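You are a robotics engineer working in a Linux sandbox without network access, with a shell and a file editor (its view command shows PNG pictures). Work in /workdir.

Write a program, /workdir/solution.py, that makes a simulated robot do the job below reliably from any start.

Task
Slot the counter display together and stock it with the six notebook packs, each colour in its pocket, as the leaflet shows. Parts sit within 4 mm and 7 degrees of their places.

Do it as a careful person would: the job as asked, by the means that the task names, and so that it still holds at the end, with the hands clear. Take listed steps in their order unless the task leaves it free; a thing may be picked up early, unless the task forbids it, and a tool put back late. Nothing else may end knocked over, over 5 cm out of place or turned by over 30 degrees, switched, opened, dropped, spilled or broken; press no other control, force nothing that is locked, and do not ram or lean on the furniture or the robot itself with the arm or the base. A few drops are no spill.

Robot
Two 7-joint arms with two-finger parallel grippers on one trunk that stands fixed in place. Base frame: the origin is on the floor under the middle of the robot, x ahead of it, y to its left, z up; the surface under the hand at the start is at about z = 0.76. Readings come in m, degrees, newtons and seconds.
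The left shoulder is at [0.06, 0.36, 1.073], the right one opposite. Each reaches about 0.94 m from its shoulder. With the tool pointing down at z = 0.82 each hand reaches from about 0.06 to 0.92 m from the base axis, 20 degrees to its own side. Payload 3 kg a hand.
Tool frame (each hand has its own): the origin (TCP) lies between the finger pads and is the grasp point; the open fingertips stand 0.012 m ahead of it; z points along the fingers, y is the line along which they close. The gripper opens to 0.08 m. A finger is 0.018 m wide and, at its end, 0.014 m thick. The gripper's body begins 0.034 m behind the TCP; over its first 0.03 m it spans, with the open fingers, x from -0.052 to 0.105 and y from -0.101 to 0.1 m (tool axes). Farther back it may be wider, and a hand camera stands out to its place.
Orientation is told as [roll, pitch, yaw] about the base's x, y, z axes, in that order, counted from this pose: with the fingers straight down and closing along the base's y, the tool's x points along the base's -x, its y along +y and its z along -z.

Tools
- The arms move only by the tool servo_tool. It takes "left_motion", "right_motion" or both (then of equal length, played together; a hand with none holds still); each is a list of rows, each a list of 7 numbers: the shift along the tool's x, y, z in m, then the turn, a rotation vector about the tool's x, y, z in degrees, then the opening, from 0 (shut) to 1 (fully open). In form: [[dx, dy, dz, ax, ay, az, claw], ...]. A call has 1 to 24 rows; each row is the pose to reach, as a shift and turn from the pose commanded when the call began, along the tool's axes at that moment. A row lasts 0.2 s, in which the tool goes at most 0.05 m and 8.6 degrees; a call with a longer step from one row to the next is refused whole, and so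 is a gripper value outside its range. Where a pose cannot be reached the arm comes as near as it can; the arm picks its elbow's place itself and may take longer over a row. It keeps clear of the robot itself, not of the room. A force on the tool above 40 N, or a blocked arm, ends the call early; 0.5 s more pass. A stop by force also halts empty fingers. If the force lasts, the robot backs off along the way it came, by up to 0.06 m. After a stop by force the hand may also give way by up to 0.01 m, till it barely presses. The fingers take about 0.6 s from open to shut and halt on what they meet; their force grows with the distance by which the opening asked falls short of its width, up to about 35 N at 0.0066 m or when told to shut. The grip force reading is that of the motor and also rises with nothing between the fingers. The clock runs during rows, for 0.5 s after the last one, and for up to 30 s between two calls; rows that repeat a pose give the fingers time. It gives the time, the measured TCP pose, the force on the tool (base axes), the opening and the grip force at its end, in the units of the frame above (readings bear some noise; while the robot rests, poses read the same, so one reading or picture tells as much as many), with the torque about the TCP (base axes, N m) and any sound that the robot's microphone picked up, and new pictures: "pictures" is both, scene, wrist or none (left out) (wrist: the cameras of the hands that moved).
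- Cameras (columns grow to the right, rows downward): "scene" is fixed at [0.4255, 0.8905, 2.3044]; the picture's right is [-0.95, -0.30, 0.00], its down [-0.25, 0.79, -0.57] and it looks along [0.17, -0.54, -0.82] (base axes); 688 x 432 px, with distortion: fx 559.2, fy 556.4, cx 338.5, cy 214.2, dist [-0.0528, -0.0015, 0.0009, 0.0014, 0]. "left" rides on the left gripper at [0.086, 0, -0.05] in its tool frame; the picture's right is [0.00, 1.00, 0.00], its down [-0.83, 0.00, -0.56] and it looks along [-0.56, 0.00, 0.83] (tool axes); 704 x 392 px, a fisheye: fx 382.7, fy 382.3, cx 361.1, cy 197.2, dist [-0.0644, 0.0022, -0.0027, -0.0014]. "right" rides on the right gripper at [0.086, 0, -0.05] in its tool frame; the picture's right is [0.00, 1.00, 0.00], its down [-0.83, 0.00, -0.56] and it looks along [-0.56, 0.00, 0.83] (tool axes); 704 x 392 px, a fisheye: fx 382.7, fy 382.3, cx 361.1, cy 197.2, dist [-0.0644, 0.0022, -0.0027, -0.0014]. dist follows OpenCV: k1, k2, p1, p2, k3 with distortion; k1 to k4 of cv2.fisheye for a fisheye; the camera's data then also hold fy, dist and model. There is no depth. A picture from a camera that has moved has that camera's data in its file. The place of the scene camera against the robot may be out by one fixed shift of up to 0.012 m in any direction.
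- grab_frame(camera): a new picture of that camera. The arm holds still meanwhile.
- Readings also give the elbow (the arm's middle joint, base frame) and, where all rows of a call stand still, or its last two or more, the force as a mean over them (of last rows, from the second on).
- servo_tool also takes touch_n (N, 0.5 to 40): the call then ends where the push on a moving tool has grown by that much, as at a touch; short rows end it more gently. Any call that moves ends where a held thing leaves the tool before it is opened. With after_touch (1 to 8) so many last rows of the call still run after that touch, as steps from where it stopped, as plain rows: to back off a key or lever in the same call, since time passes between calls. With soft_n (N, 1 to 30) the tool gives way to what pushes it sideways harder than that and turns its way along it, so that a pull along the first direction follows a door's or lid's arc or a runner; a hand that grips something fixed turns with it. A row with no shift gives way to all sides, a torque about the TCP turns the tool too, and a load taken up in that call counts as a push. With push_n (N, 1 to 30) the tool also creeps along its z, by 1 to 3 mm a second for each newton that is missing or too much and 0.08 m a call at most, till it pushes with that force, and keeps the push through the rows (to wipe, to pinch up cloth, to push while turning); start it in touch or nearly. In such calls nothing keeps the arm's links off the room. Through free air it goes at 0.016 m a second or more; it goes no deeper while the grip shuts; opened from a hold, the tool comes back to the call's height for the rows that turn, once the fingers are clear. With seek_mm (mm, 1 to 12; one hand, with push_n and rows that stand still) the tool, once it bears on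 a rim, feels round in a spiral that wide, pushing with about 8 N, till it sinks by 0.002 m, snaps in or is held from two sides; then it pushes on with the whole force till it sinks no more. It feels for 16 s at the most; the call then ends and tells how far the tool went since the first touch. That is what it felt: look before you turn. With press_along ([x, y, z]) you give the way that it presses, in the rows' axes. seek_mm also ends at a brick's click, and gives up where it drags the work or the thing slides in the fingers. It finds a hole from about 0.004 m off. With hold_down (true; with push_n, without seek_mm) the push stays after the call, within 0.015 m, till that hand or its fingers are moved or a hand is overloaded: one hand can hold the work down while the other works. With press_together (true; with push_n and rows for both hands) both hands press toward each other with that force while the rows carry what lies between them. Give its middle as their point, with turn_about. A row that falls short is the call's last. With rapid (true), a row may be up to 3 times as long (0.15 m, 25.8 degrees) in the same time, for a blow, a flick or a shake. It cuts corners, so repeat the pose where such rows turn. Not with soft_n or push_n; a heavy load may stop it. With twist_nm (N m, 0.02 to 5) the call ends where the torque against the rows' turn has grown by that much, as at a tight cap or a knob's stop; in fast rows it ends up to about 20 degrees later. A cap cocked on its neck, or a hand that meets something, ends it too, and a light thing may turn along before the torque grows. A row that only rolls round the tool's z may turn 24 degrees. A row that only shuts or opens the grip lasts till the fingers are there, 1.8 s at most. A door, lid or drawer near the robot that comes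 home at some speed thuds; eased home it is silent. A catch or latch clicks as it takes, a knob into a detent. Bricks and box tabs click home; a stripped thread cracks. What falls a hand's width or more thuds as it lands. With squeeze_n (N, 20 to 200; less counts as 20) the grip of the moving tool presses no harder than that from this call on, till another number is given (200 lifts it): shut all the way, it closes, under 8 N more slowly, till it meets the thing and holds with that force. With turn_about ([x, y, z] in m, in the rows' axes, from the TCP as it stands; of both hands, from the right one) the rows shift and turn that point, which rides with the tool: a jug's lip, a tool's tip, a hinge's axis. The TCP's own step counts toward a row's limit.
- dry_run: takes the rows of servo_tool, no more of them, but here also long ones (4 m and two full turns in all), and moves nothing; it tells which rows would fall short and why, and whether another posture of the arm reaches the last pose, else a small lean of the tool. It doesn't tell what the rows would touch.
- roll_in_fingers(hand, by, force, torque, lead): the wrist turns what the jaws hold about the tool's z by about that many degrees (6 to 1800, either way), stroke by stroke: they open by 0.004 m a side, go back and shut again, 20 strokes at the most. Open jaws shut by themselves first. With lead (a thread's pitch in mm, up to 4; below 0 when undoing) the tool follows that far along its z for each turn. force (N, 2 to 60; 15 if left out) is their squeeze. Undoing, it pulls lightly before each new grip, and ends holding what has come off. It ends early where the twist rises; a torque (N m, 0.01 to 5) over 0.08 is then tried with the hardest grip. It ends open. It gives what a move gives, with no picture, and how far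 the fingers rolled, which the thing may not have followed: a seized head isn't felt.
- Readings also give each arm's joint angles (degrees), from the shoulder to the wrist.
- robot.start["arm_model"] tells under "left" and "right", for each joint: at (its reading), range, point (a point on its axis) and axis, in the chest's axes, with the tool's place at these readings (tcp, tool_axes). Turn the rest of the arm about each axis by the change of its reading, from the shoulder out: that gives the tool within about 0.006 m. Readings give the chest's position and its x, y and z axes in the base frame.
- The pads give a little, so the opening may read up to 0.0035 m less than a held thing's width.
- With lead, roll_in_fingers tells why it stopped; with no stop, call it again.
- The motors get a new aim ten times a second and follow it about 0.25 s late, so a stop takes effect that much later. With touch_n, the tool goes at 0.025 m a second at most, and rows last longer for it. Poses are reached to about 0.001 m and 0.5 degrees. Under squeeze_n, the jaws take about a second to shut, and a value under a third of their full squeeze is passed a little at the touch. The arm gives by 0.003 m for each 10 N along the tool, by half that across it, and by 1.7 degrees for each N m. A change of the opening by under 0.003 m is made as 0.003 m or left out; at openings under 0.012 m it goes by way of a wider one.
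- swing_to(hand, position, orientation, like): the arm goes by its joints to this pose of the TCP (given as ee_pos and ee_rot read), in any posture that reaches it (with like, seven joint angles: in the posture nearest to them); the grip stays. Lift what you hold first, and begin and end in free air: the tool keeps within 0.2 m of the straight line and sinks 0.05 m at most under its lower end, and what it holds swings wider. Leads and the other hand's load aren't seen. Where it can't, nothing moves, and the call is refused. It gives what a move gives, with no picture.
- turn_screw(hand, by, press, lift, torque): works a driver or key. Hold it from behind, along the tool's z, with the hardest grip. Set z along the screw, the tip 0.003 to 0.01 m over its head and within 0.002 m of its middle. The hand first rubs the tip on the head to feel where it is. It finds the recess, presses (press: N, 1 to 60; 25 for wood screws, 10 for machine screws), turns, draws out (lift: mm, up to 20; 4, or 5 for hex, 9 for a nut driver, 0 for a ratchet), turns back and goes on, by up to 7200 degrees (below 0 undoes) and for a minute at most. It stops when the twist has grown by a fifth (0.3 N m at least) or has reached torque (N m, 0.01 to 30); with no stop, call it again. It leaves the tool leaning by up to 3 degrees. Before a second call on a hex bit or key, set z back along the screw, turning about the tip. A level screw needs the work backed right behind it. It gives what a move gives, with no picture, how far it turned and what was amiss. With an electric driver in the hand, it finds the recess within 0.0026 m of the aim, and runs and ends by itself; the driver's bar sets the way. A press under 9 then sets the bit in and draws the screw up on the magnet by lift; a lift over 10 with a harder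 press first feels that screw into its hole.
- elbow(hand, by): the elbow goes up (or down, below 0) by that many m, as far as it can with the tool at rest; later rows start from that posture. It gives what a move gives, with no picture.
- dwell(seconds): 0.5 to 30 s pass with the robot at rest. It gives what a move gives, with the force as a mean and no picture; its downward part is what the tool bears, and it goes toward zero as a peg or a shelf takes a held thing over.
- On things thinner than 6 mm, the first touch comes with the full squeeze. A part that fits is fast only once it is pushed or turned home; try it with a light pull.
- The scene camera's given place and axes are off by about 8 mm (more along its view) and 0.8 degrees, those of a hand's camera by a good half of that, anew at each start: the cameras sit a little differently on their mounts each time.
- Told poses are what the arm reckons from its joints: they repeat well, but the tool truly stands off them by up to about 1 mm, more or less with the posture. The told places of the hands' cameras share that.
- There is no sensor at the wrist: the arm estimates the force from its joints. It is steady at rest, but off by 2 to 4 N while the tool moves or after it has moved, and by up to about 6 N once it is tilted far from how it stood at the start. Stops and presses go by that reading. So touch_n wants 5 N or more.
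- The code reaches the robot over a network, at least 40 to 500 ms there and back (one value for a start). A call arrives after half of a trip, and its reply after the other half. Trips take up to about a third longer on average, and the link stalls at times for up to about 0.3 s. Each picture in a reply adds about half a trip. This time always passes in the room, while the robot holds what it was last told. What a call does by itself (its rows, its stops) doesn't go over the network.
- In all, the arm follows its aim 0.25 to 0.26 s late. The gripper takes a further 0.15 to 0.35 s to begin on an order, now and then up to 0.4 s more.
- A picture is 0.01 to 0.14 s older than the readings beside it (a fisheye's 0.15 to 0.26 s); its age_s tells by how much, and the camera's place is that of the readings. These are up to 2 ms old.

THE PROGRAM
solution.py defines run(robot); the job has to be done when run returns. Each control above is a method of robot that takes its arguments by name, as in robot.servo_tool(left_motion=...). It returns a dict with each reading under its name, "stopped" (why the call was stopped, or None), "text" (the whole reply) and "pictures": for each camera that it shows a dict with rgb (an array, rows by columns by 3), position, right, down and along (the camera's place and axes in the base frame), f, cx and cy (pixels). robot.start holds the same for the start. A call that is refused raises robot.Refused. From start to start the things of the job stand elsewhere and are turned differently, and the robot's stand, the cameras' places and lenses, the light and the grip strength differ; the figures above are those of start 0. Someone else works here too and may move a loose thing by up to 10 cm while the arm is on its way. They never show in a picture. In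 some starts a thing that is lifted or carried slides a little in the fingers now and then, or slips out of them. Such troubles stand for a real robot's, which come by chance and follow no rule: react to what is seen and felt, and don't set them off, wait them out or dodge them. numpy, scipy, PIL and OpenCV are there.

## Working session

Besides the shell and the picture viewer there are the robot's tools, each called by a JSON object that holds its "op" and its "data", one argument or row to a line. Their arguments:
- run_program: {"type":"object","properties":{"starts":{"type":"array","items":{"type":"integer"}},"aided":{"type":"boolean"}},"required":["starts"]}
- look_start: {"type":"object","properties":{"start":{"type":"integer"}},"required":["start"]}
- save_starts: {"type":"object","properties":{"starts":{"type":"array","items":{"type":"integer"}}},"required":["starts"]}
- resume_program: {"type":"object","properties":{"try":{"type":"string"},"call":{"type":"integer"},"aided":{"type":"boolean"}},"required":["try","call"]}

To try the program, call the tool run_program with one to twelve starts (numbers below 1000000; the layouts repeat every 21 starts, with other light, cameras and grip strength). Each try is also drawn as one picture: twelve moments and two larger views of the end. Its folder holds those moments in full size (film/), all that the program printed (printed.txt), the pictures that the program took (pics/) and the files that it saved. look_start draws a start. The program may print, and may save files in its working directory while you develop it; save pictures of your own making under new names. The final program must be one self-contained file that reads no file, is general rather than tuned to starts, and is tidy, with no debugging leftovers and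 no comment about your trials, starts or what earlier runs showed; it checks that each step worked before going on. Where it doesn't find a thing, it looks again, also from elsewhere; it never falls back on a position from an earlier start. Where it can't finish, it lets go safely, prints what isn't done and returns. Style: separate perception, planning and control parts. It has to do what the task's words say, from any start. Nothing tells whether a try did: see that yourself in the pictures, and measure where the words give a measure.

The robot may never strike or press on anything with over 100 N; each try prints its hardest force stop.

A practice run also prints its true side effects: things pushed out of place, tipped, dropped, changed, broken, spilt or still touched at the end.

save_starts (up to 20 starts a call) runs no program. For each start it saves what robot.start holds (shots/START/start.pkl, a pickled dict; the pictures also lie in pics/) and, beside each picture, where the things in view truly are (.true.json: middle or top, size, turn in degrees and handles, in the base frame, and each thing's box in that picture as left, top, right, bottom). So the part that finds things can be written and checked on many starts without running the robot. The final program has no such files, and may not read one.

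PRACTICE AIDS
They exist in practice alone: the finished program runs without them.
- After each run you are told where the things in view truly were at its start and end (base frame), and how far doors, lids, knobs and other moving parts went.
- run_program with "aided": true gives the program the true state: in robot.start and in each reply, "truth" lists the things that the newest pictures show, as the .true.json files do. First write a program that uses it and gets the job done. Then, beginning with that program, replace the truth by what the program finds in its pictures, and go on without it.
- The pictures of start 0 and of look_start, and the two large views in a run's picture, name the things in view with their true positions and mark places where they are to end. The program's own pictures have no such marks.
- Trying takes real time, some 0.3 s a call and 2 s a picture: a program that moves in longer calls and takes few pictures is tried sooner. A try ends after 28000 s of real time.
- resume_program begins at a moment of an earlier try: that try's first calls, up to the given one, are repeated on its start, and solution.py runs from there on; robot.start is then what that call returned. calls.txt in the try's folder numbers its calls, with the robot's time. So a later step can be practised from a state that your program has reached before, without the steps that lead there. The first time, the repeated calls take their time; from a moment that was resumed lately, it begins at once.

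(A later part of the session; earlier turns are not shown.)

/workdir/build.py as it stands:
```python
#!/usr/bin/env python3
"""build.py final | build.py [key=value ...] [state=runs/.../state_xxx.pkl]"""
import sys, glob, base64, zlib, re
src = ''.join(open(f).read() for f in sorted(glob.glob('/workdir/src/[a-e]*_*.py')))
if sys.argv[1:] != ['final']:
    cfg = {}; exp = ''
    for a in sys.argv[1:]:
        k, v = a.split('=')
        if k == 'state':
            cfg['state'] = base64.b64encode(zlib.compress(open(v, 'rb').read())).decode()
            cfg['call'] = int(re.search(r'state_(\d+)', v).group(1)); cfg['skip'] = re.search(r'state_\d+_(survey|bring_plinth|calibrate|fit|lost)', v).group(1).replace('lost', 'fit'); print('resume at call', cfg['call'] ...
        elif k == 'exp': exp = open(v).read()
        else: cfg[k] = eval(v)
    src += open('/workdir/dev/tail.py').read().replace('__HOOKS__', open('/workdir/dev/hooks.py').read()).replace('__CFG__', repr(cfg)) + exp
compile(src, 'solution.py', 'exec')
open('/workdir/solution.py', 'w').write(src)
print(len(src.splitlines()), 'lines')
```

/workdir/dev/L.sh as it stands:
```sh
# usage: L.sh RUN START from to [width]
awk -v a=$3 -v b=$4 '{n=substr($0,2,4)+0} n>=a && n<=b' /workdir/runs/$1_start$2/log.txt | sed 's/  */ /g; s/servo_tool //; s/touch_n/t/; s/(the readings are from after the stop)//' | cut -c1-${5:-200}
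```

```bash
cd /workdir; bash dev/L.sh 068 46 0 2000 170 | head -90; cat runs/068_start46/printed.txt | head -30
```

```text
[ 673 1270.3] ===== fit pink pack
[ 683 1291.2] corner True (320.0 -498.0 760.0 | 0.00 0.00 0.00)
[ 683 1291.2] nudge pack (750.9 -201.5 799.8 | 90.21 -0.07 -95.19) (True,)
[ 683 1291.2] drag pack right 19 (657.8 -193.0 826.0 | 0.00 0.00 60.00) (354.1 -165.4 826.0 | 0.00 0.00 60.00)
[ 688 1307.7] . {'t': 6} STOP row 10 (right hand): touch r [ 0.6577 -0.1929 0.8272] F[0.2, 2.2, -0.6] w0.0
[ 688 1307.7] lower 16.0 left 9.0
[ 689 1312.6] . {'push_n': 16, 'press_along': [-0.0, -0.001745328365898309, 0.9999984769132878]} r [ 0.361 -0.1665 0.7722] F[20.8, -2.2, 18.5] w0.0
[ 689 1312.6] expected (454.2 -175.1 775.0 | 90.00 0.00 -95.19)
[ 693 1318.0] confirm pack False (0.00 0.00 0.00 | 0.00 0.00 0.00) sup 0.53
[ 693 1318.0] SLIP/LOST pink pack (711.2 -192.8 799.8 | 90.21 -0.07 -91.82)
[ 706 1339.7] way round pink pack (0.00 0.00 0.00 | -0.00 0.00 180.00)
[ 706 1339.7] FOUND pink pack 4 (712.1 -195.3 820.8 | 108.70 0.06 -95.02) rel (238.9 176.0 60.8 | 108.70 0.06 -8.45) sup 0.78
[ 706 1339.7] dragged to (712.1 -195.3 820.8 | 108.70 0.06 -95.02)
[ 706 1339.7] nudge pack (712.1 -195.3 820.8 | 108.70 0.06 -95.02) (True,)
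[ 706 1339.7] drag pack right 17 (622.8 -187.5 820.3 | 0.00 0.00 60.00) (354.1 -163.8 820.3 | 0.00 0.00 60.00)
[ 711 1368.7] . {'t': 6} STOP row 9 (right hand): touch r [ 0.623 -0.1866 0.8237] F[0.0, 0.1, 1.0] w0.0
[ 711 1368.7] lower 16.0 left 10.8
[ 712 1373.2] . {'push_n': 16, 'press_along': [0.0017453283658983088, -0.0034906460986589435, 0.999992384580357]} heard: thud r [ 0.3548 -0.162 0.7905] F[0.8, -0.2, 0.0] 
[ 712 1373.2] expected (447.8 -171.1 775.0 | 90.00 0.00 -95.03)
[ 716 1378.8] confirm pack False (0.00 0.00 0.00 | 0.00 0.00 0.00) sup 0.36
[ 716 1378.8] SLIP/LOST pink pack (559.5 -182.0 792.2 | 97.01 0.02 -94.70)
[ 729 1400.6] way round pink pack (0.00 0.00 0.00 | -0.00 0.00 180.00)
[ 729 1400.6] confirm pack True (0.14 1.55 -0.34 | 0.07 -0.00 0.37) sup 0.79
[ 729 1400.6] FOUND pink pack 4 (548.9 -178.3 775.0 | 90.00 0.00 -94.85) rel (212.6 14.1 15.0 | 90.00 -0.00 -8.30) sup 0.79
[ 729 1400.6] dragged to (548.9 -178.3 775.0 | 90.00 0.00 -94.85)
[ 729 1400.6] nudge pack (548.9 -178.3 775.0 | 90.00 0.00 -94.85) (True,)
[ 729 1400.6] drag pack right 11 (455.8 -170.4 801.5 | 0.00 0.00 30.00) (354.1 -161.7 801.5 | 0.00 0.00 30.00)
[ 734 1430.9] . {'t': 6} STOP row 10 (right hand): touch r [ 0.4561 -0.1708 0.8017] F[0.3, 0.1, 1.2] w0.0
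[ 734 1430.9] lower 16.0 left 7.9
[ 735 1434.2] . {'push_n': 16, 'press_along': [-0.001745328365898309, 0.0034906460986589448, 0.9999923845803571]} r [ 0.357 -0.161 0.8018] F[5.3, -1.2, 13.5] w0.0
[ 735 1434.2] expected (449.8 -168.5 775.0 | 90.00 0.00 -94.85)
[ 739 1438.9] dragged to (454.8 -169.1 775.0 | 90.00 0.00 -95.12)
[ 743 1452.1] confirm pack True (1.49 -0.00 -0.92 | -0.00 -0.37 0.00) sup 0.79
[ 745 1455.1] confirm pack True (0.39 -0.00 1.70 | 0.00 -0.09 -0.00) sup 0.76
[ 745 1455.1] HOOK left (337.8 -192.7 779.6 | 40.00 0.00 -95.58) tilt 40 0.019 (33.0 0.0 135.0 | 0.00 0.00 0.00)
[ 747 1461.2] . {'t': 8.0} l [ 0.3376 -0.1932 0.7793] F[-0.7, 1.6, 2.7] w0.0802
[ 749 1467.3] hooked True 0.0296
[ 750 1467.3] lift pink pack left
[ 755 1477.1] confirm plinth True (0.49 2.90 -0.00 | 0.00 0.00 -0.07) sup 0.50
[ 755 1477.1] held True moved (0.66 0.10 0.52 | 0.04 -0.26 -0.01) disp (0.09 -1.25 -0.19 | -0.00 0.07 0.22) rel (-54.3 24.9 207.4 | 0.34 -0.43 -0.10) sup 0.51 0.54
[ 757 1482.6] . {'t': 8} l [0.5486 0.055 1.0609] F[-1.4, -0.5, 0.4] w0.0296
[ 759 1482.6] held True moved (0.35 -0.07 0.03 | -0.01 0.06 0.00) disp (0.39 0.85 1.14 | 0.04 0.12 -0.11) rel (-53.8 25.6 165.2 | -0.06 -0.23 0.09) sup 0.59 0.63
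[ 764 1490.8] . {'t': 8.0} l [0.5491 0.0557 1.0521] F[-1.2, 0.3, -0.5] w0.0296
[ 764 1490.8] lower 11.0 left -0.5
[ 766 1496.9] . {'t': 8} l [0.5512 0.056 0.9944] F[-0.7, -1.5, -0.9] w0.0296
[ 767 1499.4] . {'t': 8} l [0.5512 0.0556 0.98 ] F[-1.1, 0.7, 3.0] w0.0296
[ 767 1499.4] lower 74.2 left 2.0
[ 767 1499.4] inserted, height -1.5 drop 0.0
[ 772 1504.4] confirm plinth True (1.20 -0.99 -1.14 | -0.04 -0.12 -0.03) sup 0.75
[ 772 1504.4] part pink pack True (-1.86 1.90 0.51 | -0.05 0.48 -0.04) sup 0.71
[ 772 1504.4] ===== fit purple pack
[ 774 1513.2] unwind left [-63.6, -32.3, 28.5, 148.1, 16.7, 62.1, -47.0] -> [13.6, -38.8, -42.7, 147.4, -27.9, 66.0, -9.8] 3.0s
[ 776 1517.2] confirm pack rack True (-1.37 0.06 -0.00 | -0.00 0.00 -0.09) sup 0.88
[ 776 1517.2] part purple pack True (0.12 -0.09 0.00 | -0.04 -0.00 0.07) sup 0.71
[ 779 1525.3] . {'t': 8.0} r [ 0.667 -0.324 0.8888] F[-0.1, -0.6, -0.2] w0.035
[ 781 1527.6] close_on purple pack right (0.0 0.0 123.0 | 0.00 0.00 -180.00) tool (666.5 -324.4 889.0 | 0.04 -0.00 85.38) True w 0.0296
[ 781 1527.6] lift purple pack right
[ 786 1536.9] confirm plinth True (-0.88 -0.75 0.00 | -0.00 -0.00 0.12) sup 0.65
[ 786 1536.9] held True moved (-1.01 0.10 0.68 | 0.09 0.46 0.07) disp (0.06 -0.05 -0.89 | -0.03 -0.07 -0.09) rel (55.4 27.1 208.4 | 0.03 0.53 -0.05) sup 0.72 0.55
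[ 788 1542.9] . {'t': 8} r [ 0.5521 -0.0206 1.0478] F[1.2, -0.3, -1.4] w0.0296
[ 790 1542.9] confirm plinth True (-0.38 -0.31 0.89 | 0.03 0.07 0.04) sup 0.67
[ 790 1542.9] held True moved (0.81 -0.15 -0.37 | 0.10 -0.21 0.05) disp (-0.09 -0.07 -0.66 | -0.04 0.01 -0.06) rel (55.4 26.1 165.8 | -0.06 -0.27 -0.05) sup 0.83 0.59
[ 795 1551.5] . {'t': 8.0} r [ 0.5522 -0.0209 1.0365] F[1.4, 0.6, -2.6] w0.0296
[ 795 1551.5] lower 11.0 left 0.1
[ 797 1557.6] . {'t': 8} r [ 0.5542 -0.0198 0.9811] F[0.1, -0.4, -0.9] w0.0296
[ 798 1559.3] . {'t': 8} r [ 0.5544 -0.0199 0.976 ] F[-0.6, 0.1, -2.2] w0.0296
[ 798 1559.3] lower 60.7 left -0.0
[ 798 1559.3] inserted, height 8.0 drop 8.0
[ 804 1565.3] confirm plinth True (0.34 0.97 0.66 | 0.04 -0.01 0.17) sup 0.80
[ 804 1565.3] part purple pack True (0.80 0.94 0.18 | 0.30 -0.19 -0.39) sup 0.78
[ 804 1565.3] ===== fit post
[ 808 1578.1] confirm post stand True (0.47 -2.07 -0.00 | 0.00 -0.00 0.31) sup 0.80
[ 808 1578.1] part post True (-1.10 0.13 0.00 | 0.03 0.00 -0.06) sup 0.75
[ 811 1587.0] . {'t': 8.0} r [ 0.8653 -0.3574 0.9907] F[-0.3, 1.0, 1.6] w0.0255
[ 816 1592.5] close_on post right (-7.0 0.0 227.5 | 0.00 12.00 -180.00) tool (865.5 -357.6 991.5 | -0.28 12.00 -179.14) True w 0.0137
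[ 816 1592.5] lift post right
[ 821 1601.2] confirm plinth True (1.40 -0.48 0.00 | 0.00 -0.00 -0.27) sup 0.65
[ 821 1601.2] held True moved (0.99 -1.38 0.09 | -0.01 -0.11 -0.02) disp (-0.07 -0.07 -0.19 | -0.09 0.05 0.15) rel (-59.1 74.6 76.0 | 8.08 7.48 90.40) sup 0.74 0.82
[ 823 1607.1] . {'t': 8} r [0.6176 0.0642 1.0194] F[0.0, 0.4, 0.2] w0.0137
[ 825 1607.1] held True moved (1.05 -1.49 0.07 | -0.05 -0.20 -0.02) disp (0.30 0.00 0.44 | -0.11 -0.14 0.10) rel (-58.9 71.7 35.2 | 8.35 8.06 90.47) sup 0.77 0.81
[ 830 1616.1] . {'t': 6} STOP row 13 (right hand): touch r [0.6178 0.063 1.0101] F[2.3, 0.3, 0.1] w0.0137
[ 830 1616.1] lower 13.8 left 3.7
[ 832 1619.8] . {'t': 6} r [0.6241 0.0573 1.0066] F[0.6, 2.5, 1.1] w0.0137
[ 832 1619.8] lower 3.5 left 0.5
[ 834 1625.9] . {'t': 8.0} STOP row 13 (right hand): touch r [0.592 0.0837 0.9957] F[2.5, 0.7, 0.2] w0.0137
[ 834 1625.9] lower 16.1 left 4.4
[ 834 1625.9] inserted, height 0.9 drop 0.0
[ 839 1630.9] confirm plinth True (0.01 -1.35 -0.44 | 0.11 0.14 -0.26) sup 0.64
[ 839 1630.9] part post True (-0.60 0.29 -0.49 | -0.01 -0.11 -0.14) sup 0.81
[ 839 1630.9] ===== fit post
The display is built and stocked.
[ 921 1779.8]   part header True (-0.31 -0.15 -0.07 | -0.00 -0.04 -0.08) sup 0.78
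```

View /workdir/runs/068_start46/film.png

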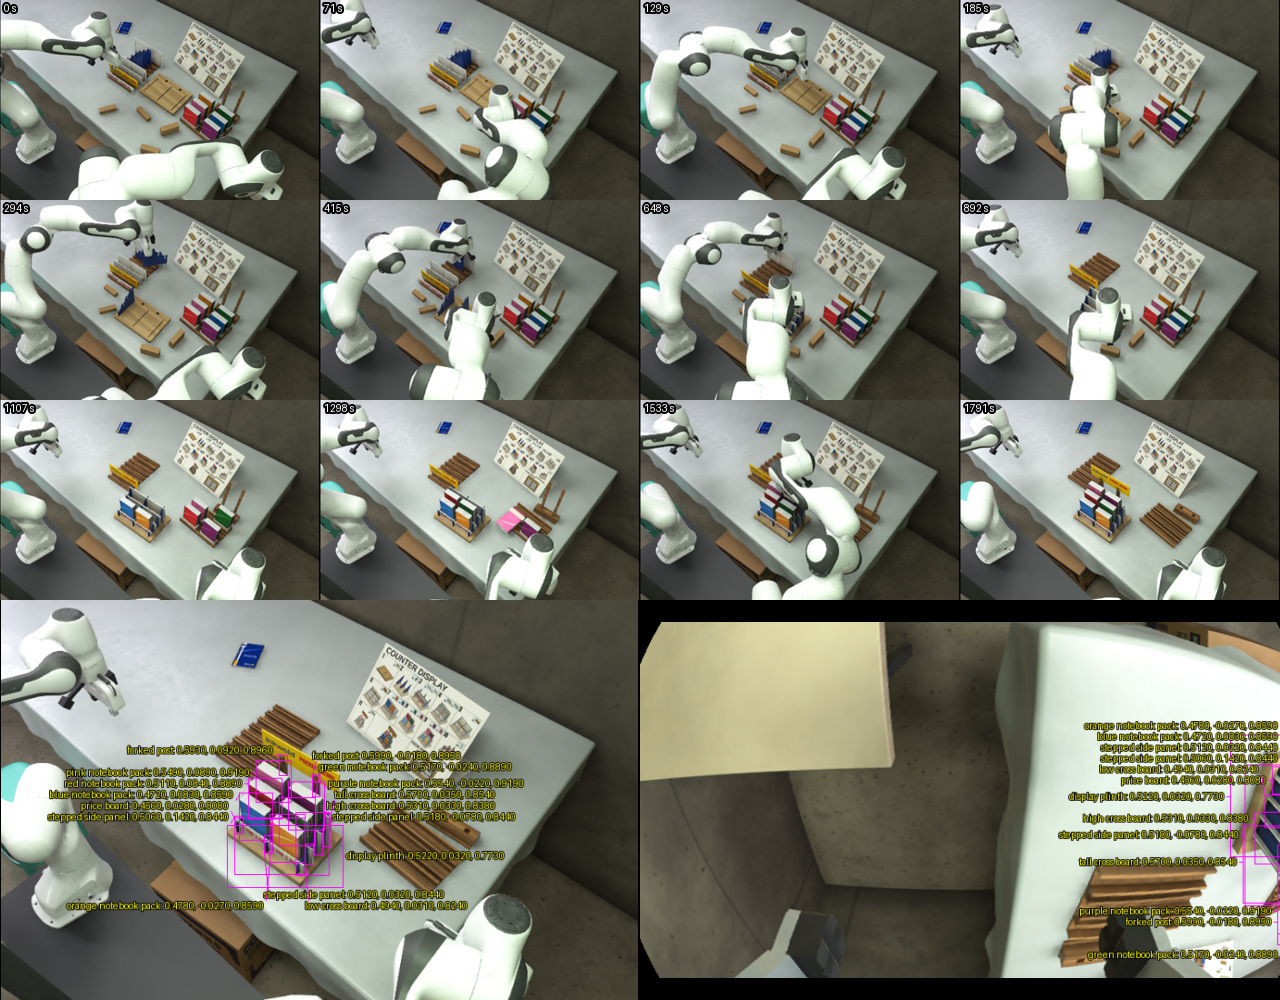

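```bash
cd /workdir; cp -r src src_068; ls runs/038_start44/*.pkl | tail -5; python build.py goon=1 attempts=5 state=runs/038_start44/state_0875_fit_purple_pack.pkl
```

```text
runs/038_start44/state_0847_fit_purple_pack.pkl
runs/038_start44/state_0857_fit_purple_pack.pkl
runs/038_start44/state_0875_fit_purple_pack.pkl
runs/038_start44/state_0875_lost.pkl
runs/038_start44/state_0879_fit_purple_pack.pkl
resume at call 875
3264 lines
```

```bash
cd /workdir; cat src/e_job.py
```

```text
# ======================================================================================
# JOB
# ======================================================================================

REST = {hand: tool_pose((0.38, 0.57 * SIDE[hand], 1.06)) for hand in HANDS}
SURVEYS = (
    (("left", (0.4, 0.22, 1.12), 0, 0), ("left", (0.6, 0.25, 1.12), 0, 0),
     ("right", (0.4, -0.2, 1.12), 0, 0), ("right", (0.62, -0.2, 1.13), -25, 0),
     ("right", (0.74, -0.4, 1.13), 10, -10)),
    (("left", (0.42, 0.45, 1.15), -50, 0), ("left", (0.66, 0.3, 1.15), -90, 0),
     ("left", (0.42, 0.15, 1.15), 30, 0), ("right", (0.42, -0.15, 1.15), -30, 0),
     ("right", (0.45, -0.5, 1.15), 40, 0), ("right", (0.72, -0.2, 1.15), -40, -10)),
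)
ATTEMPTS = 7
OFFSETS = np.array([(0, 0, 0), (0, -1, 0), (0, 1.2, 0), (1, 0, 0), (-1, 0, 0), (0, -1.8, 0), (0, 2, 0)]) / 1000    # of the tries at a place
SEATED = 0.007                                  # a part this near to its floor is past all narrows


class Handling:
    """Moves the hands among the things on the table: looks, takes, hands over and puts down."""

    def __init__(self, robot):
        self.arms, self.table = Arms(robot), Table()
        self.held = {}                  # hand: the grasp that it has made

    # ---- Moving and looking

    def view(self, hand):
        arms = self.arms
        return View(arms.picture(hand), hand, self.table.mounts[hand],
                    {h: arms.tool(h) for h in HANDS}, {h: arms.opening(h) for h in HANDS})

    def movers(self, hand):
        return hand_movers(self.arms.opening(hand), self.held.get(hand))

    def hand_at(self, hand):
        """The hand and its load, where they are now."""
        bodies = self.movers(hand)
        move_bodies(bodies, self.arms.aim[hand])
        return bodies

    def loaded_hand(self, hand):
        return self.hand_at(hand) if hand in self.held else []

    def go(self, hand, goal, make_way=True):
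        """Takes a hand and its load along a free route; an idle hand in the way goes to rest first."""
        other = OTHER[hand]
        path, room = route(hand, self.arms.aim[hand], goal, self.movers(hand), self.table.scene() + self.loaded_hand(other))
        if room < -0.002:
            raise Trouble(f"there is no free way for the {hand} hand")
        if make_way and other not in self.held:
            if clearance(self.movers(hand), path, self.hand_at(other), 0.08).min() < 0.065:
                self.rest(other)
        self.arms.travel(hand, path)

    def rest(self, hand, afresh=False):
        with suppress(FellShort):
            self.go(hand, REST[hand], make_way=False)
        if afresh or self.arms.wound_up(hand):
            self.arms.unwind(hand, REST[hand])

    def lower(self, hand, distance, newtons=8.0, narrows=()):
        """Goes down that far, gently at first, at last and past the narrows, which are given as depths.
        Returns how much of the way is left."""
        start = self.arms.tool(hand)[2, 3]
        self.arms.probe(hand, np.outer(cautious_steps(distance, [0.003, *narrows, distance - 0.003]), -EZ), newtons)
        return distance - (start - self.arms.tool(hand)[2, 3])

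    def look_from(self, hand, tool):
        self.arms.set_opening(hand, FULL_OPENING)
        with suppress(FellShort):
            self.go(hand, tool)
        return self.view(hand)

    def lookout(self, hand, target, bearings, keep_off=(), **options):
        """Where an empty hand can see the target from. Its bearings count toward the other side."""
        return plan_lookout(hand, target, [-SIDE[hand] * bearing for bearing in bearings],
                            self.table.scene(), [*self.loaded_hand(OTHER[hand]), *keep_off], **options)

    def look_at(self, hand, target, bearings, **options):
        tool = self.lookout(hand, target, bearings, **options)
        if tool is None:
            raise Trouble(f"the {hand} hand finds no place to look from")
        return self.look_from(hand, tool)

    def look_round(self, target):
        """Views of the table round the target, from high up and from one side after another."""
        near = "left" if target[1] > 0 else "right"
        for hand, bearing in ((near, 130), (near, 65), (near, 0), (OTHER[near], 50), (OTHER[near], 105), (near, -55)):
            tool = self.lookout(hand, np.array([*target[:2], TABLE_Z + 0.03]), (bearing, bearing - 20, bearing + 20),
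                                distances=(0.38, 0.44, 0.5), slants=((65, 0), (52, 0)))
            if tool is not None and hand not in self.held:
                if OTHER[hand] not in self.held:
                    self.rest(OTHER[hand])
                yield self.look_from(hand, tool)

    def survey(self):
        views = []
        for hand in HANDS:
            self.arms.straight(hand, raised(self.arms.aim[hand], 1.12 - self.arms.aim[hand][2, 3]))
        for stations in SURVEYS:
            for hand in HANDS:
                self.arms.straight(OTHER[hand], raised(REST[OTHER[hand]], 0.06), 0.045)
                for _, position, yaw, pitch in (station for station in stations if station[0] == hand):
                    self.arms.straight(hand, tool_pose(position, yaw, pitch), 0.045)
                    views.append(self.view(hand))
            missing = self.table.read(views)
            if missing is None:
                return
        raise Trouble(f"the {missing} was not found")

    def locate(self, body, views, span=0.012):
        """Makes sure of the place of the body and its group from these views, or else from further ones."""
        group = self.table.group_of(body)
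        if self.table.confirm(views, group, span, [body for hand in self.held for body in self.hand_at(hand)[2:]]):
            return
        if group in self.table.loose:
            self.search_for(body)
            return
        views = []
        for view in self.look_round(group[0].middle):
            views.append(view)
            if self.table.find_again(views, group):
                return
        raise Trouble(f"the {group[0].name} is lost")

    def search_for(self, part):
        """Looks for a part that is not where it was: round that place first, then farther off."""
        self.table.lose(part)
        views = []
        for shift in ((0, 0, 0), (-0.12, 0.14, 0), (-0.12, -0.14, 0), (0.16, 0, 0)):
            target, views = part.middle + shift, views[:2]
            for count, view in enumerate(self.look_round(target), 1):
                views.append(view)
                if count == 4 and self.table.find_lost(views, part, target):
                    return
            if len(views) > 1 and self.table.find_lost(views, part, target):
                return
        raise Trouble(f"the {part.name} is lost")

    # ---- Taking and putting down

    def take(self, plan, name):
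        """Grips a part. The plan gives the grasp, with its part, for things as they stand now."""
        for _ in range(6):
            grasp = plan()
            if grasp is None:
                raise Trouble(f"the {name} cannot be gripped where it is")
            hand, part, place = grasp.hand, grasp.part, as_gripped(grasp.part)
            views = [self.look_from(hand, within_reach(hand, place @ grasp.stand_off))]
            stand_off = self.arms.aim[hand]
            self.locate(part, views)
            distance, angle = gap_between(place @ grasp.grip, as_gripped(part) @ grasp.grip)
            if distance > 0.008 or angle > 5 or self.arms.aim[hand] is not stand_off:
                continue
            if grasp.hook is not None:
                if can_hook(grasp, self.table.scene()) and self.hook_up(grasp):
                    return hand
            elif part in self.table.racked and not self.table.measure_racked(views, part):
                self.search_for(part)
            elif ways_to_take(part, [grasp], self.table.scene(), least=0.0) and self.close_on(grasp, as_gripped(part)):
                return hand
        raise Trouble(f"the {name} could not be gripped")

    def has_gripped(self, grasp):
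        """Whether the shut fingers hold the part; if not, they are opened again."""
        arms, hand = self.arms, grasp.hand
        if max(hold_for(grasp.part, grasp)[0] + 0.002, grasp.width - 0.003) < arms.opening(hand) < grasp.width + 0.003:
            self.held[hand] = grasp
            arms.gripping.add(hand)
            grasp.part.snags.pop()
            return True
        arms.set_opening(hand, (grasp.hook or grasp).gape)
        return False

    def close_on(self, grasp, place):
        """Goes in from the stand-off, rights the part to that pose, and grips. Fingers that take a thin
        part by its edges first feel for what it lies on."""
        arms, hand, part, tool = self.arms, grasp.hand, grasp.part, place @ grasp.grip
        lean = ((part.pose - place) @ backed_off(grasp.grip, grasp.depth - FINGER_TIP))[:3, 3]
        steps = cautious_steps(grasp.depth + WAY_IN, [WAY_IN])
        part.snags.append(grasp.first_grip)
        arms.set_opening(hand, grasp.gape)
        arms.straight(hand, pose(lean) @ backed_off(tool, grasp.depth + WAY_IN), 0.015)
        if not arms.probe(hand, np.outer(steps, tool[:3, 2]) - np.outer(np.clip((steps - WAY_IN) / 0.009 - 0.4, 0, 1), lean)):
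            part.pose = place
            arms.settle(hand, tool, np.zeros(3), 0.0006)
            if grasp.depth < PLATE and arms.probe(hand, np.outer(np.arange(1, 6) * 0.001, tool[:3, 2]), 6):
                arms.straight(hand, backed_off(arms.aim[hand], 0.0004))
            arms.set_opening(hand, *hold_for(part, grasp))
            if self.has_gripped(grasp):
                return True
        arms.straight(hand, within_reach(hand, backed_off(tool, STAND_OFF)), 0.015)
        return False

    def hook_up(self, grasp):
        """Goes under the edge of a part that lies on its face, and tips it up between the closing fingers."""
        arms, hand, part, place = self.arms, grasp.hand, grasp.part, grasp.part.pose
        tools, way_in = place @ grasp.tipping, HOOK_APPROACH[-1]
        part.snags.append(grasp.first_grip)
        arms.straight(hand, place @ grasp.stand_off, 0.015)
        if not arms.probe(hand, np.outer(cautious_steps(way_in, [way_in - grasp.hook.depth, way_in]), tools[0, :3, 2])):
            arms.set_opening(hand, *hold_for(part, grasp))
            arms.follow({hand: [*tools, tools[-1], tools[-1]]})
            if self.has_gripped(grasp):
                part.pose = tools[-1] @ inverse(grasp.grip)
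                return True
            arms.follow({hand: [tool for tool in tools[::-1] if tool[2, 3] <= arms.aim[hand][2, 3] + 0.002]})
        arms.straight(hand, place @ grasp.stand_off, 0.015)
        return False

    def lift_out(self, hand):
        """A post that leans is wedged in its stand, and so it is set upright first."""
        arms, part = self.arms, self.held[hand].part
        part.homes.append(part.pose)
        self.table.remove(part)
        upright = stood_up(part.pose) if part.kind == "post" else part.pose
        tool = within_reach(hand, upright @ inverse(part.pose) @ arms.aim[hand])
        part.pose = upright
        lifted = within_reach(hand, pose(way_out(part, tool, self.movers(hand), self.table.scene())) @ tool)
        arms.travel(hand, leg(hand, arms.aim[hand], tool, 0.003, 1.2) + [tool] + leg(hand, tool, lifted, 0.008))

    def let_go(self, hand):
        hold = self.held.pop(hand)
        self.arms.gripping.discard(hand)
        self.arms.set_opening(hand, hold.gape)
        with suppress(FellShort):
            self.arms.straight(hand, within_reach(hand, backed_off(self.arms.aim[hand], hold.depth + 0.018)), 0.012)

    def hand_over(self, giver, goal):
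        """The other hand takes the part over, with a grasp that suits the goal or leads to one that does."""
        hold, taker = self.held[giver], OTHER[giver]
        part = hold.part
        takers, scene = [grasp for grasp, _ in goal.ways(all_grasps(part.kind))], self.table.scene()
        meeting = next(itertools.chain(meetings(hold, takers, scene), relays(hold, takers, scene)), None)
        if meeting is None:
            raise Trouble(f"the {part.name} cannot be handed over")
        grasp, place = meeting
        self.rest(taker)
        self.go(giver, place @ hold.grip)
        for _ in range(3):
            part.pose = self.arms.tool(giver) @ inverse(hold.flat_grip)
            views = [self.look_from(taker, backed_off(part.pose @ grasp.grip, STAND_OFF)), self.view(giver)]
            before = part.pose
            if not self.table.measure_offered(views, part, self.arms.tool(giver)):
                raise Trouble(f"the {part.name} is not to be seen in the fingers")
            hold.grip = inverse(part.pose) @ self.arms.tool(giver)
            if gap_between(before @ grasp.grip, part.pose @ grasp.grip)[0] < 0.008 and self.close_on(grasp, part.pose):
                self.let_go(giver)
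                self.rest(giver)
                return
        raise Trouble(f"the {part.name} could not be handed over")

    def pick(self, part, goal):
        """Gets the part into a hand in a way that suits the goal. Returns that hand and the part's pose there."""
        table = self.table
        for _ in range(5):
            if not self.held:
                if [part] in table.loose:
                    self.make_grippable(part, goal)
                self.lift_out(self.take(lambda: plan_pick(part, table.scene(), goal), part.name))
            (hand, hold), = self.held.items()
            for _, place in goal.ways([hold], least=0.0):
                return hand, place
            stops = (place for stop in plan_stops(part, goal, table.scene()) for _, place in stop.ways([hold], least=0.0))
            place = next(stops, None)
            if place is None:
                self.hand_over(hand, goal)
            else:
                self.put_down(hand, place)
        raise Trouble(f"the {part.name} is held the wrong way")

    def put_down(self, hand, place):
        hold = self.held[hand]
        self.go(hand, raised(place @ hold.grip, 0.035))
        self.lower(hand, 0.037)
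        hold.part.pose = max((place @ turn for turn in turns_of(hold.part)), key=lambda turned: turned[2, 2].round(2))
        self.table.loose.append([hold.part])
        self.let_go(hand)

    def put_aside(self, hand):
        """Puts what the hand holds on a free spot of the table, the way up that it is held."""
        hold = self.held[hand]
        held = self.arms.aim[hand] @ inverse(hold.grip)
        place = plan_aside(hold, held, self.table.scene())
        if place is None:
            raise Trouble(f"there is no room to put the {hold.part.name} down")
        self.put_down(hand, place)

    def free_hands(self):
        """After a step that went wrong: notes what has left the fingers, and takes empty hands into free air."""
        arms, table = self.arms, self.table
        for hand, hold in list(self.held.items()):
            if hold.part in table.scene():
< truncated lines 297-532 >
...cene(), self.goal_for(part, step)) is None:
                self.clear_away([Body("reach", pose(part.middle), Shape().block(0.2, 0.2, 0.1, -0.1))])
            return
        for wanted in group[1:] if part.kind == "post" else [part]:
            if self.grasp_for(wanted, step) is None:
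                grasp = self.grasp_for(wanted, step, [*table.display, *table.racked])
                if grasp is None:
                    self.pull_rack(group)
                else:
                    self.clear_away(hand_bodies(wanted.pose @ grasp.grip, FULL_OPENING))

    def height_over(self, hand, place):
        """How high the held part is over that place on the plinth."""
        return (self.arms.tool(hand) - self.table.display[0].pose @ place @ self.held[hand].grip)[2, 3]

    def carry_over(self, hand, place, lift):
        return self.table.display[0].pose @ raised(place, lift) @ self.held[hand].grip

    def measure_hold(self, hand, watcher):
        """Measures how the part sits in the fingers and where the display stands, from the holding
        hand's view and the other's."""
        hold, views, tool = self.held[hand], [self.view(hand), watcher], self.arms.tool(hand)
        hold.part.pose = tool @ inverse(hold.flat_grip)
        self.locate(self.table.display[0], views, 0.004)
        if not self.table.measure_held(views, hold.part, tool):
            raise Trouble(f"the {hold.part.name} is not to be seen in the fingers")
        hold.grip = inverse(hold.part.pose) @ tool

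    def align(self, hand, place, lift):
        """Brings the held part that high over its place, till the pictures show it there."""
        part = self.held[hand].part
        foot = part.shape.ends
        for _ in range(3):
            self.measure_hold(hand, self.view(OTHER[hand]))
            goal = self.table.display[0].pose @ raised(place, lift)
            miss = np.abs(apply(goal, foot) - apply(part.pose, foot))[:, :2].max()
            self.arms.settle(hand, goal @ self.held[hand].grip, apply(inverse(self.held[hand].grip), foot[1]))
            if miss < 0.0012:
                return

    def insert(self, hand, place):
        """Brings the held part into its place, as far down as the fingers have room. Returns how
        far it has yet to slide."""
        table, hold = self.table, self.held[hand]
        part, plinth = hold.part, table.display[0]
        entering = entering_pose(part.kind, place, hand)
        low = lift_for([Body(part.kind, np.eye(4))], plinth.pose @ entering, table.display, 0.004)
        low += 0.003 * (part.kind == "post")
        high = low + 0.04
        self.go(hand, self.carry_over(hand, entering, high))
        bearings = {"panel": (70, 55, 85), "post": (100, 115, 85)}.get(part.kind, (45, 30, 60))
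        upright = hand_bodies(self.carry_over(hand, place, 0), 0) if part.kind == "post" else []
        watcher = self.look_at(OTHER[hand], apply(plinth.pose @ entering, (0, 0, low + 0.02)), bearings, keep_off=upright)
        for attempt in range(1 if part.kind == "header" else 4):
            offset = OFFSETS[part.misses % len(OFFSETS)]
            self.measure_hold(hand, self.view(OTHER[hand]) if attempt else watcher)
            self.arms.straight(hand, self.carry_over(hand, entering, max(low, self.height_over(hand, entering))))
            descent = leg(hand, self.arms.aim[hand], self.carry_over(hand, entering, low), 0.0033)
            if self.arms.follow({hand: descent}, touch_n=8):
                if part.kind == "post":
                    self.note_length(hand, entering)
            else:
                self.align(hand, pose(offset) @ entering, low)
                drop = max(lift_for(hand_movers(opening), self.carry_over(hand, place, 0), table.display, 0.0015)
                           for opening in (hold.width, hold.gape))
                if drop > POCKETED.get(part.kind, 0.0) + GUIDED.get(part.kind, 0.004):
                    raise Trouble(f"the {part.name} has slid in the fingers")
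                if part.kind == "panel":
                    self.slot_in(hand, entering, place)
                elif part.kind == "post":
                    self.plug_in(hand, entering, place)
                elif part.kind in POCKETED:
                    self.slide_in(hand, place, drop, offset)
                elif part.kind in BOARD_HEIGHT:
                    self.work_in(hand, place, drop)
                else:
                    self.lower(hand, self.height_over(hand, place) + 0.0035)
                if self.has_gone_in(hand, place, drop):
                    return drop
            part.misses += 1
            self.arms.straight(hand, raised(self.arms.aim[hand], high - self.height_over(hand, entering)), 0.01)
        raise Trouble(f"the {part.name} does not go in")

    def has_gone_in(self, hand, place, drop):
        """A plate that catches at one end turns in the fingers, and so it is looked at once more."""
        part = self.held[hand].part
        most = POST_SLOT / 2 if part.kind == "header" else max(drop + 0.003, SEATED)
        if not part.thin or self.height_over(hand, place) >= most:
            return self.height_over(hand, place) < most
        self.measure_hold(hand, self.view(OTHER[hand]))
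        heights = (apply(part.pose, part.shape.ends) - apply(self.table.display[0].pose @ place, part.shape.ends))[:, 2]
        return heights.max() < most + 0.002

    def work_in(self, hand, place, drop):
        """Lowers the held part into its place. Where it catches, it is wiggled under a light push."""
        part = self.held[hand].part
        for _ in range(4):
            height = self.height_over(hand, place)
            self.lower(hand, height - (drop or -0.0035), 8, [height - NOTCH_ENTRY] * (part.kind in BOARD_HEIGHT))
            height = self.height_over(hand, place)
            if height < max(drop + 0.003, SEATED):
                return
            self.arms.wiggle(hand, raised(self.table.display[0].pose @ place, height), 0.002)
            if not max(drop + 0.003, SEATED) < self.height_over(hand, place) < height - 0.002:
                return

    def slide_in(self, hand, place, drop, offset):
        """A pocket's back wall is higher than its front: the part keeps off that wall till it is
        past its top, and then goes down close along it."""
        arms = self.arms
        if self.lower(hand, min(0.011, self.height_over(hand, place) - drop)) < 0.002:
            shift = self.table.display[0].pose[:3, :3] @ (0.002 * EY - offset)
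            arms.follow({hand: [pose(shift) @ arms.aim[hand]] * 2})
            if self.height_over(hand, place) > drop + 0.001:
                self.work_in(hand, place, drop)

    def slot_in(self, hand, entering, place):
        """A panel's back corner finds the slot first; then its foot follows and is levelled."""
        arms, across = self.arms, self.table.display[0].pose[:3, 0]
        grip, deep = self.held[hand].grip, SLOT_DEPTH - 0.012
        for width in (0, 0.003, 0.0045):
            if self.height_over(hand, entering) > deep + 0.003:
                if width:
                    sweep = [across * width * share - 0.001 * EZ for share in np.sin(np.linspace(0, 2 * np.pi, 21))]
                    arms.follow({hand: [pose(shift) @ arms.aim[hand] for shift in sweep]})
                self.lower(hand, self.height_over(hand, entering) - deep, 6)
        if self.height_over(hand, entering) <= deep + 0.003:
            level = arms.aim[hand] @ inverse(entering @ grip) @ place @ grip
            arms.follow({hand: leg(hand, arms.aim[hand], level, 0.002, 0.8)})
            self.lower(hand, self.height_over(hand, place) + 0.0035)

    def note_length(self, hand, entering):
        """A leaning post that touches the rim of its hole shows how far it reaches out of the
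        fingers. Returns by how much that was misjudged."""
        hold, error = self.held[hand], self.height_over(hand, entering) - (SLOT_DEPTH - 0.0015)
        hold.grip = raised(hold.grip, error)
        return abs(error)

    def plug_in(self, hand, entering, place):
        """A post's lowest corner dips into the hole and is led into that corner of it; then the
        post is set upright and goes down."""
        arms, way = self.arms, self.table.display[0].pose[:3, :3] @ post_corner(hand)
        if self.lower(hand, self.height_over(hand, entering) - 0.012, 6) > 0.001:
            if self.note_length(hand, entering) > 0.006:
                return
            slope = np.tan(np.radians(POST_LEAN))
            shifts = np.outer(np.linspace(0, POST_INSET + 0.0035, 8), way - slope * EZ) + 0.0003 * EZ
            arms.follow({hand: [pose(shift) @ arms.aim[hand] for shift in shifts]})
            if self.lower(hand, self.height_over(hand, entering) - 0.0125, 6) > 0.0015:
                return
        upright = self.carry_over(hand, place, self.height_over(hand, entering))
        arms.follow({hand: leg(hand, arms.aim[hand], upright, 0.005, 1.2)})
        self.lower(hand, self.height_over(hand, place) + 0.0035)

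    def release(self, hand, place, drop):
        """Lets the part go in its place. Where it has a way to slide yet, the fingers guide it."""
        hold = self.held[hand]
        hold.part.pose = self.table.display[0].pose @ place
        self.table.display.append(hold.part)
        if drop:
            self.arms.set_opening(hand, hold.width + 0.003)
        self.let_go(hand)
        self.arms.set_opening(hand, FULL_OPENING)

    def check(self, step, views):
        """Measures where the step's part has come to stand on the display."""
        self.locate(self.table.display[0], views, 0.004)
        if not (self.table.measure_fitted(views, step.part) and self.table.sits(step.part, step.place)):
            self.table.lose(step.part)
            raise Trouble(f"the {step.name} does not sit in its place")

    def true_up(self, step):
        """Looks at a post from its side and from the front. If it leans, sets it upright between the fingers."""
        arms, table, post = self.arms, self.table, step.part
        hands = [hand for hand in HANDS if hand not in self.held]
        hand = max(hands, key=lambda hand: -SIDE[hand] * step.place[0, 3])
        for attempt in range(3):
            views = [self.look_at(hand, post.middle + 0.07 * EZ, (bearing, bearing - 15, bearing + 15)) for bearing in (100, 15)]
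            self.check(step, views)
            if post.fallen:
                post.pose = right_way_round(views, post, table.scene(), post.pose)
                if not table.sits(post, step.place):
                    table.remove(post)
                    table.loose.append([post])
                    raise Trouble("a post is in the wrong way round")
            place = table.display[0].pose @ step.place
            grasp = plan_true_up(post, place, table.scene(without=[post]), hands) if leans(post) else None
            if grasp is None or attempt == 2:
                break
            hand, tool = grasp.hand, place @ grasp.grip
            self.go(hand, backed_off(tool, STAND_OFF))
            arms.set_opening(hand, grasp.gape)
            if not arms.probe(hand, np.outer(cautious_steps(STAND_OFF, [STAND_OFF]), tool[:3, 2])):
                for opening in (POST_SIDE + 0.008, POST_SIDE + 0.002, grasp.gape):
                    arms.set_opening(hand, opening)
                post.pose = turned_like(post, place)
            arms.straight(hand, backed_off(tool, STAND_OFF), 0.012)
        if leans(post):
            raise Trouble("a post leans")
        post.pose = turned_like(post, place)

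    def fit(self, step):
        if [step] != self.steps_left()[:1]:
            return
        if step.part is None:
            step.part = self.choose(step)
        for hand in HANDS:
            if hand in self.held and self.held[hand].part is not step.part:
                self.put_aside(hand)
            if hand not in self.held and self.arms.wound_up(hand):
                self.rest(hand)
        if step.name == "header":
            for hand in self.held:
                self.rest(hand)
            for post in (step for step in self.steps if step.name == "post"):
                self.true_up(post)
        if not self.held:
            self.make_handy(step)
        hand, place = self.pick(step.part, self.goal_for(step.part, step))
        place = inverse(self.table.display[0].pose) @ place
        self.release(hand, place, self.insert(hand, place))
        self.check(step, [self.view(hand), self.view(OTHER[hand])])

    # ---- The whole job

    def steps_left(self):
        return [step for step in self.steps if step.part not in self.table.display]

    def recover(self, afresh):
        """Brings hands and beliefs back in order after a step that went wrong; afresh, also the postures."""
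        table = self.table
        self.free_hands()
        for hand in HANDS:
            if afresh:
                self.rest(hand, afresh)
        for hand, hold in list(self.held.items()):
            if hold.part not in [step.part for step in self.steps]:
                self.put_aside(hand)
        for part in list(table.lost):
            steps = [step for step in self.steps_left() if step.name == part.name]
            part.homes += [table.display[0].pose @ step.place for step in steps]
            self.search_for(part)
            for step in steps:
                if table.sits(part, step.place):
                    for other in steps:
                        other.part = part if other is step else None
                    table.remove(part)
                    table.display.append(part)

    def persist(self, action, *arguments):
        """Does one thing, with fresh attempts where it goes wrong."""
        fell_short = False
        for attempt in range(ATTEMPTS):
            try:
                if attempt:
                    self.recover(fell_short)
                return action(*arguments)
            except Trouble as trouble:
                if attempt == ATTEMPTS - 1:
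                    raise
                print(f"Trying again: {trouble}.")
                fell_short = isinstance(trouble, FellShort)

    def work(self):
        for action in (self.survey, self.bring_plinth, self.calibrate):
            self.persist(action)
        while self.steps_left():
            self.persist(self.fit, self.steps_left()[0])
            self.persist(self.return_racks)

    def finish(self):
        """Puts down what is still held, and takes the hands clear."""
        with suppress(Trouble):
            self.free_hands()
        for hand in HANDS:
            with suppress(Trouble):
                if hand in self.held:
                    self.put_aside(hand)
                self.rest(hand)


def run(robot):
    job = Job(robot)
    try:
        job.work()
        print("The display is built and stocked.")
    except Trouble as trouble:
        print(f"Giving up: {trouble}. Not in place: {', '.join(step.name for step in job.steps_left())}.")
    finally:
        job.finish()
```

{"op": "resume_program", "data": {
  "try": "038_start44",
  "call": 875,
  "aided": true
}}

```text
start 44: the program ran to its end; ended at 2000 s after 125 calls; force stops 8, the hardest at 63 N; side effects: show orange on the floor; show green on the floor; show post0 is still touched; picture: runs/069_start44/film.png
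truly, at the start (base frame, m): display plinth middle [0.783, -0.077, 0.773], turned 85.0 degrees; stepped side panel middle [0.766, 0.264, 0.842], turned -95.0 degrees; stepped side panel middle [0.805, 0.261, 0.842], turned -95.0 degrees; stepped side panel middle [0.845, 0.257, 0.842], turned -95.0 degrees; price board middle [0.606, 0.271, 0.788], turned -95.0 degrees; low cross board middle [0.685, 0.263, 0.803], turned -95.0 degrees; high cross board middle [0.725, 0.259, 0.818], turned -95.0 degrees; tall cross board middle [0.884, 0.244, 0.833], turned -95.0 degrees; low riser middle [0.442, 0.211, 0.775], turned 89.0 degrees; low riser middle [0.532, -0.013, 0.775], turned 137.0 degrees; tall riser middle [0.528, -0.176, 0.79], turned 6.0 degrees; tall riser middle [0.502, -0.308, 0.79], turned 87.0 degrees; blue notebook pack middle [0.71, -0.453, 0.839], turned -91.0 degrees; orange notebook pack middle [0.772, -0.324, 0.839], turned -91.0 degrees; red notebook pack middle [0.652, -0.322, 0.839], turned -91.0 degrees; green notebook pack middle [0.77, -0.454, 0.839], turned -91.0 degrees
truly, at the end (base frame, m): display plinth middle [0.512, -0.06, 0.773], turned -89.0 degrees; stepped side panel middle [0.501, 0.05, 0.845], turned 1.0 degrees; stepped side panel middle [0.503, -0.06, 0.845], turned 1.0 degrees; stepped side panel middle [0.504, -0.171, 0.845], turned 1.0 degrees; price board middle [0.599, 0.273, 0.788], turned -96.0 degrees; low cross board middle [0.678, 0.267, 0.803], turned -96.0 degrees; high cross board middle [0.522, -0.06, 0.839], turned -89.0 degrees; tall cross board middle [0.872, 0.244, 0.833], turned -96.0 degrees; low riser middle [0.442, 0.211, 0.775], turned 89.0 degrees; low riser middle [0.44, 0.368, 0.775], turned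 90.0 degrees; tall riser middle [0.543, -0.004, 0.816], turned -90.0 degrees; tall riser middle [0.592, -0.112, 0.801], turned -87.0 degrees; blue notebook pack middle [0.469, -0.005, 0.859], turned -89.0 degrees; orange notebook pack middle [0.246, -0.115, 0.048], turned -129.0 degrees; red notebook pack middle [0.499, -0.007, 0.859], turned -89.0 degrees; green notebook pack middle [0.14, -0.544, 0.015], turned 96.0 degrees
Trying again: the right hand was stopped in row 2 (right hand): the force on the tool passed its limit at 63 N (the readings are from after the stop); the commanded pose is now the measured one.
Trying again: the right hand was stopped in row 2 (right hand): the force on the tool passed its limit at 50 N (the readings are from after the stop); the commanded pose is now the measured one.
Trying again: the right hand was stopped in row 2 (right hand): the force on the tool passed its limit at 49 N (the readings are from after the stop); the commanded pose is now the measured one.
Trying again: the right hand was stopped in row 2 (right hand): the force on the tool passed its limit at 50 N (the readings are from after the stop); the commanded pose is now the measured one.
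Trying again: the plinth is lost.
Trying again: the plinth is lost.
Trying again: the plinth is lost.
Trying again: the plinth is lost.
Trying again: there is no room to put the post down.
Trying again: there is no room to put the post down.
Trying again: there is no room to put the post down.
Trying again: there is no room to put the post down.
Trying again: there is no room to put the post down.
Trying again: there is no room to put the post down.
Trying again: there is no room to put the post down.
Trying again: there is no room to put the post down.
The display is built and stocked.
[1000 2000.0]   Trouble: there is no room to put the post down
```

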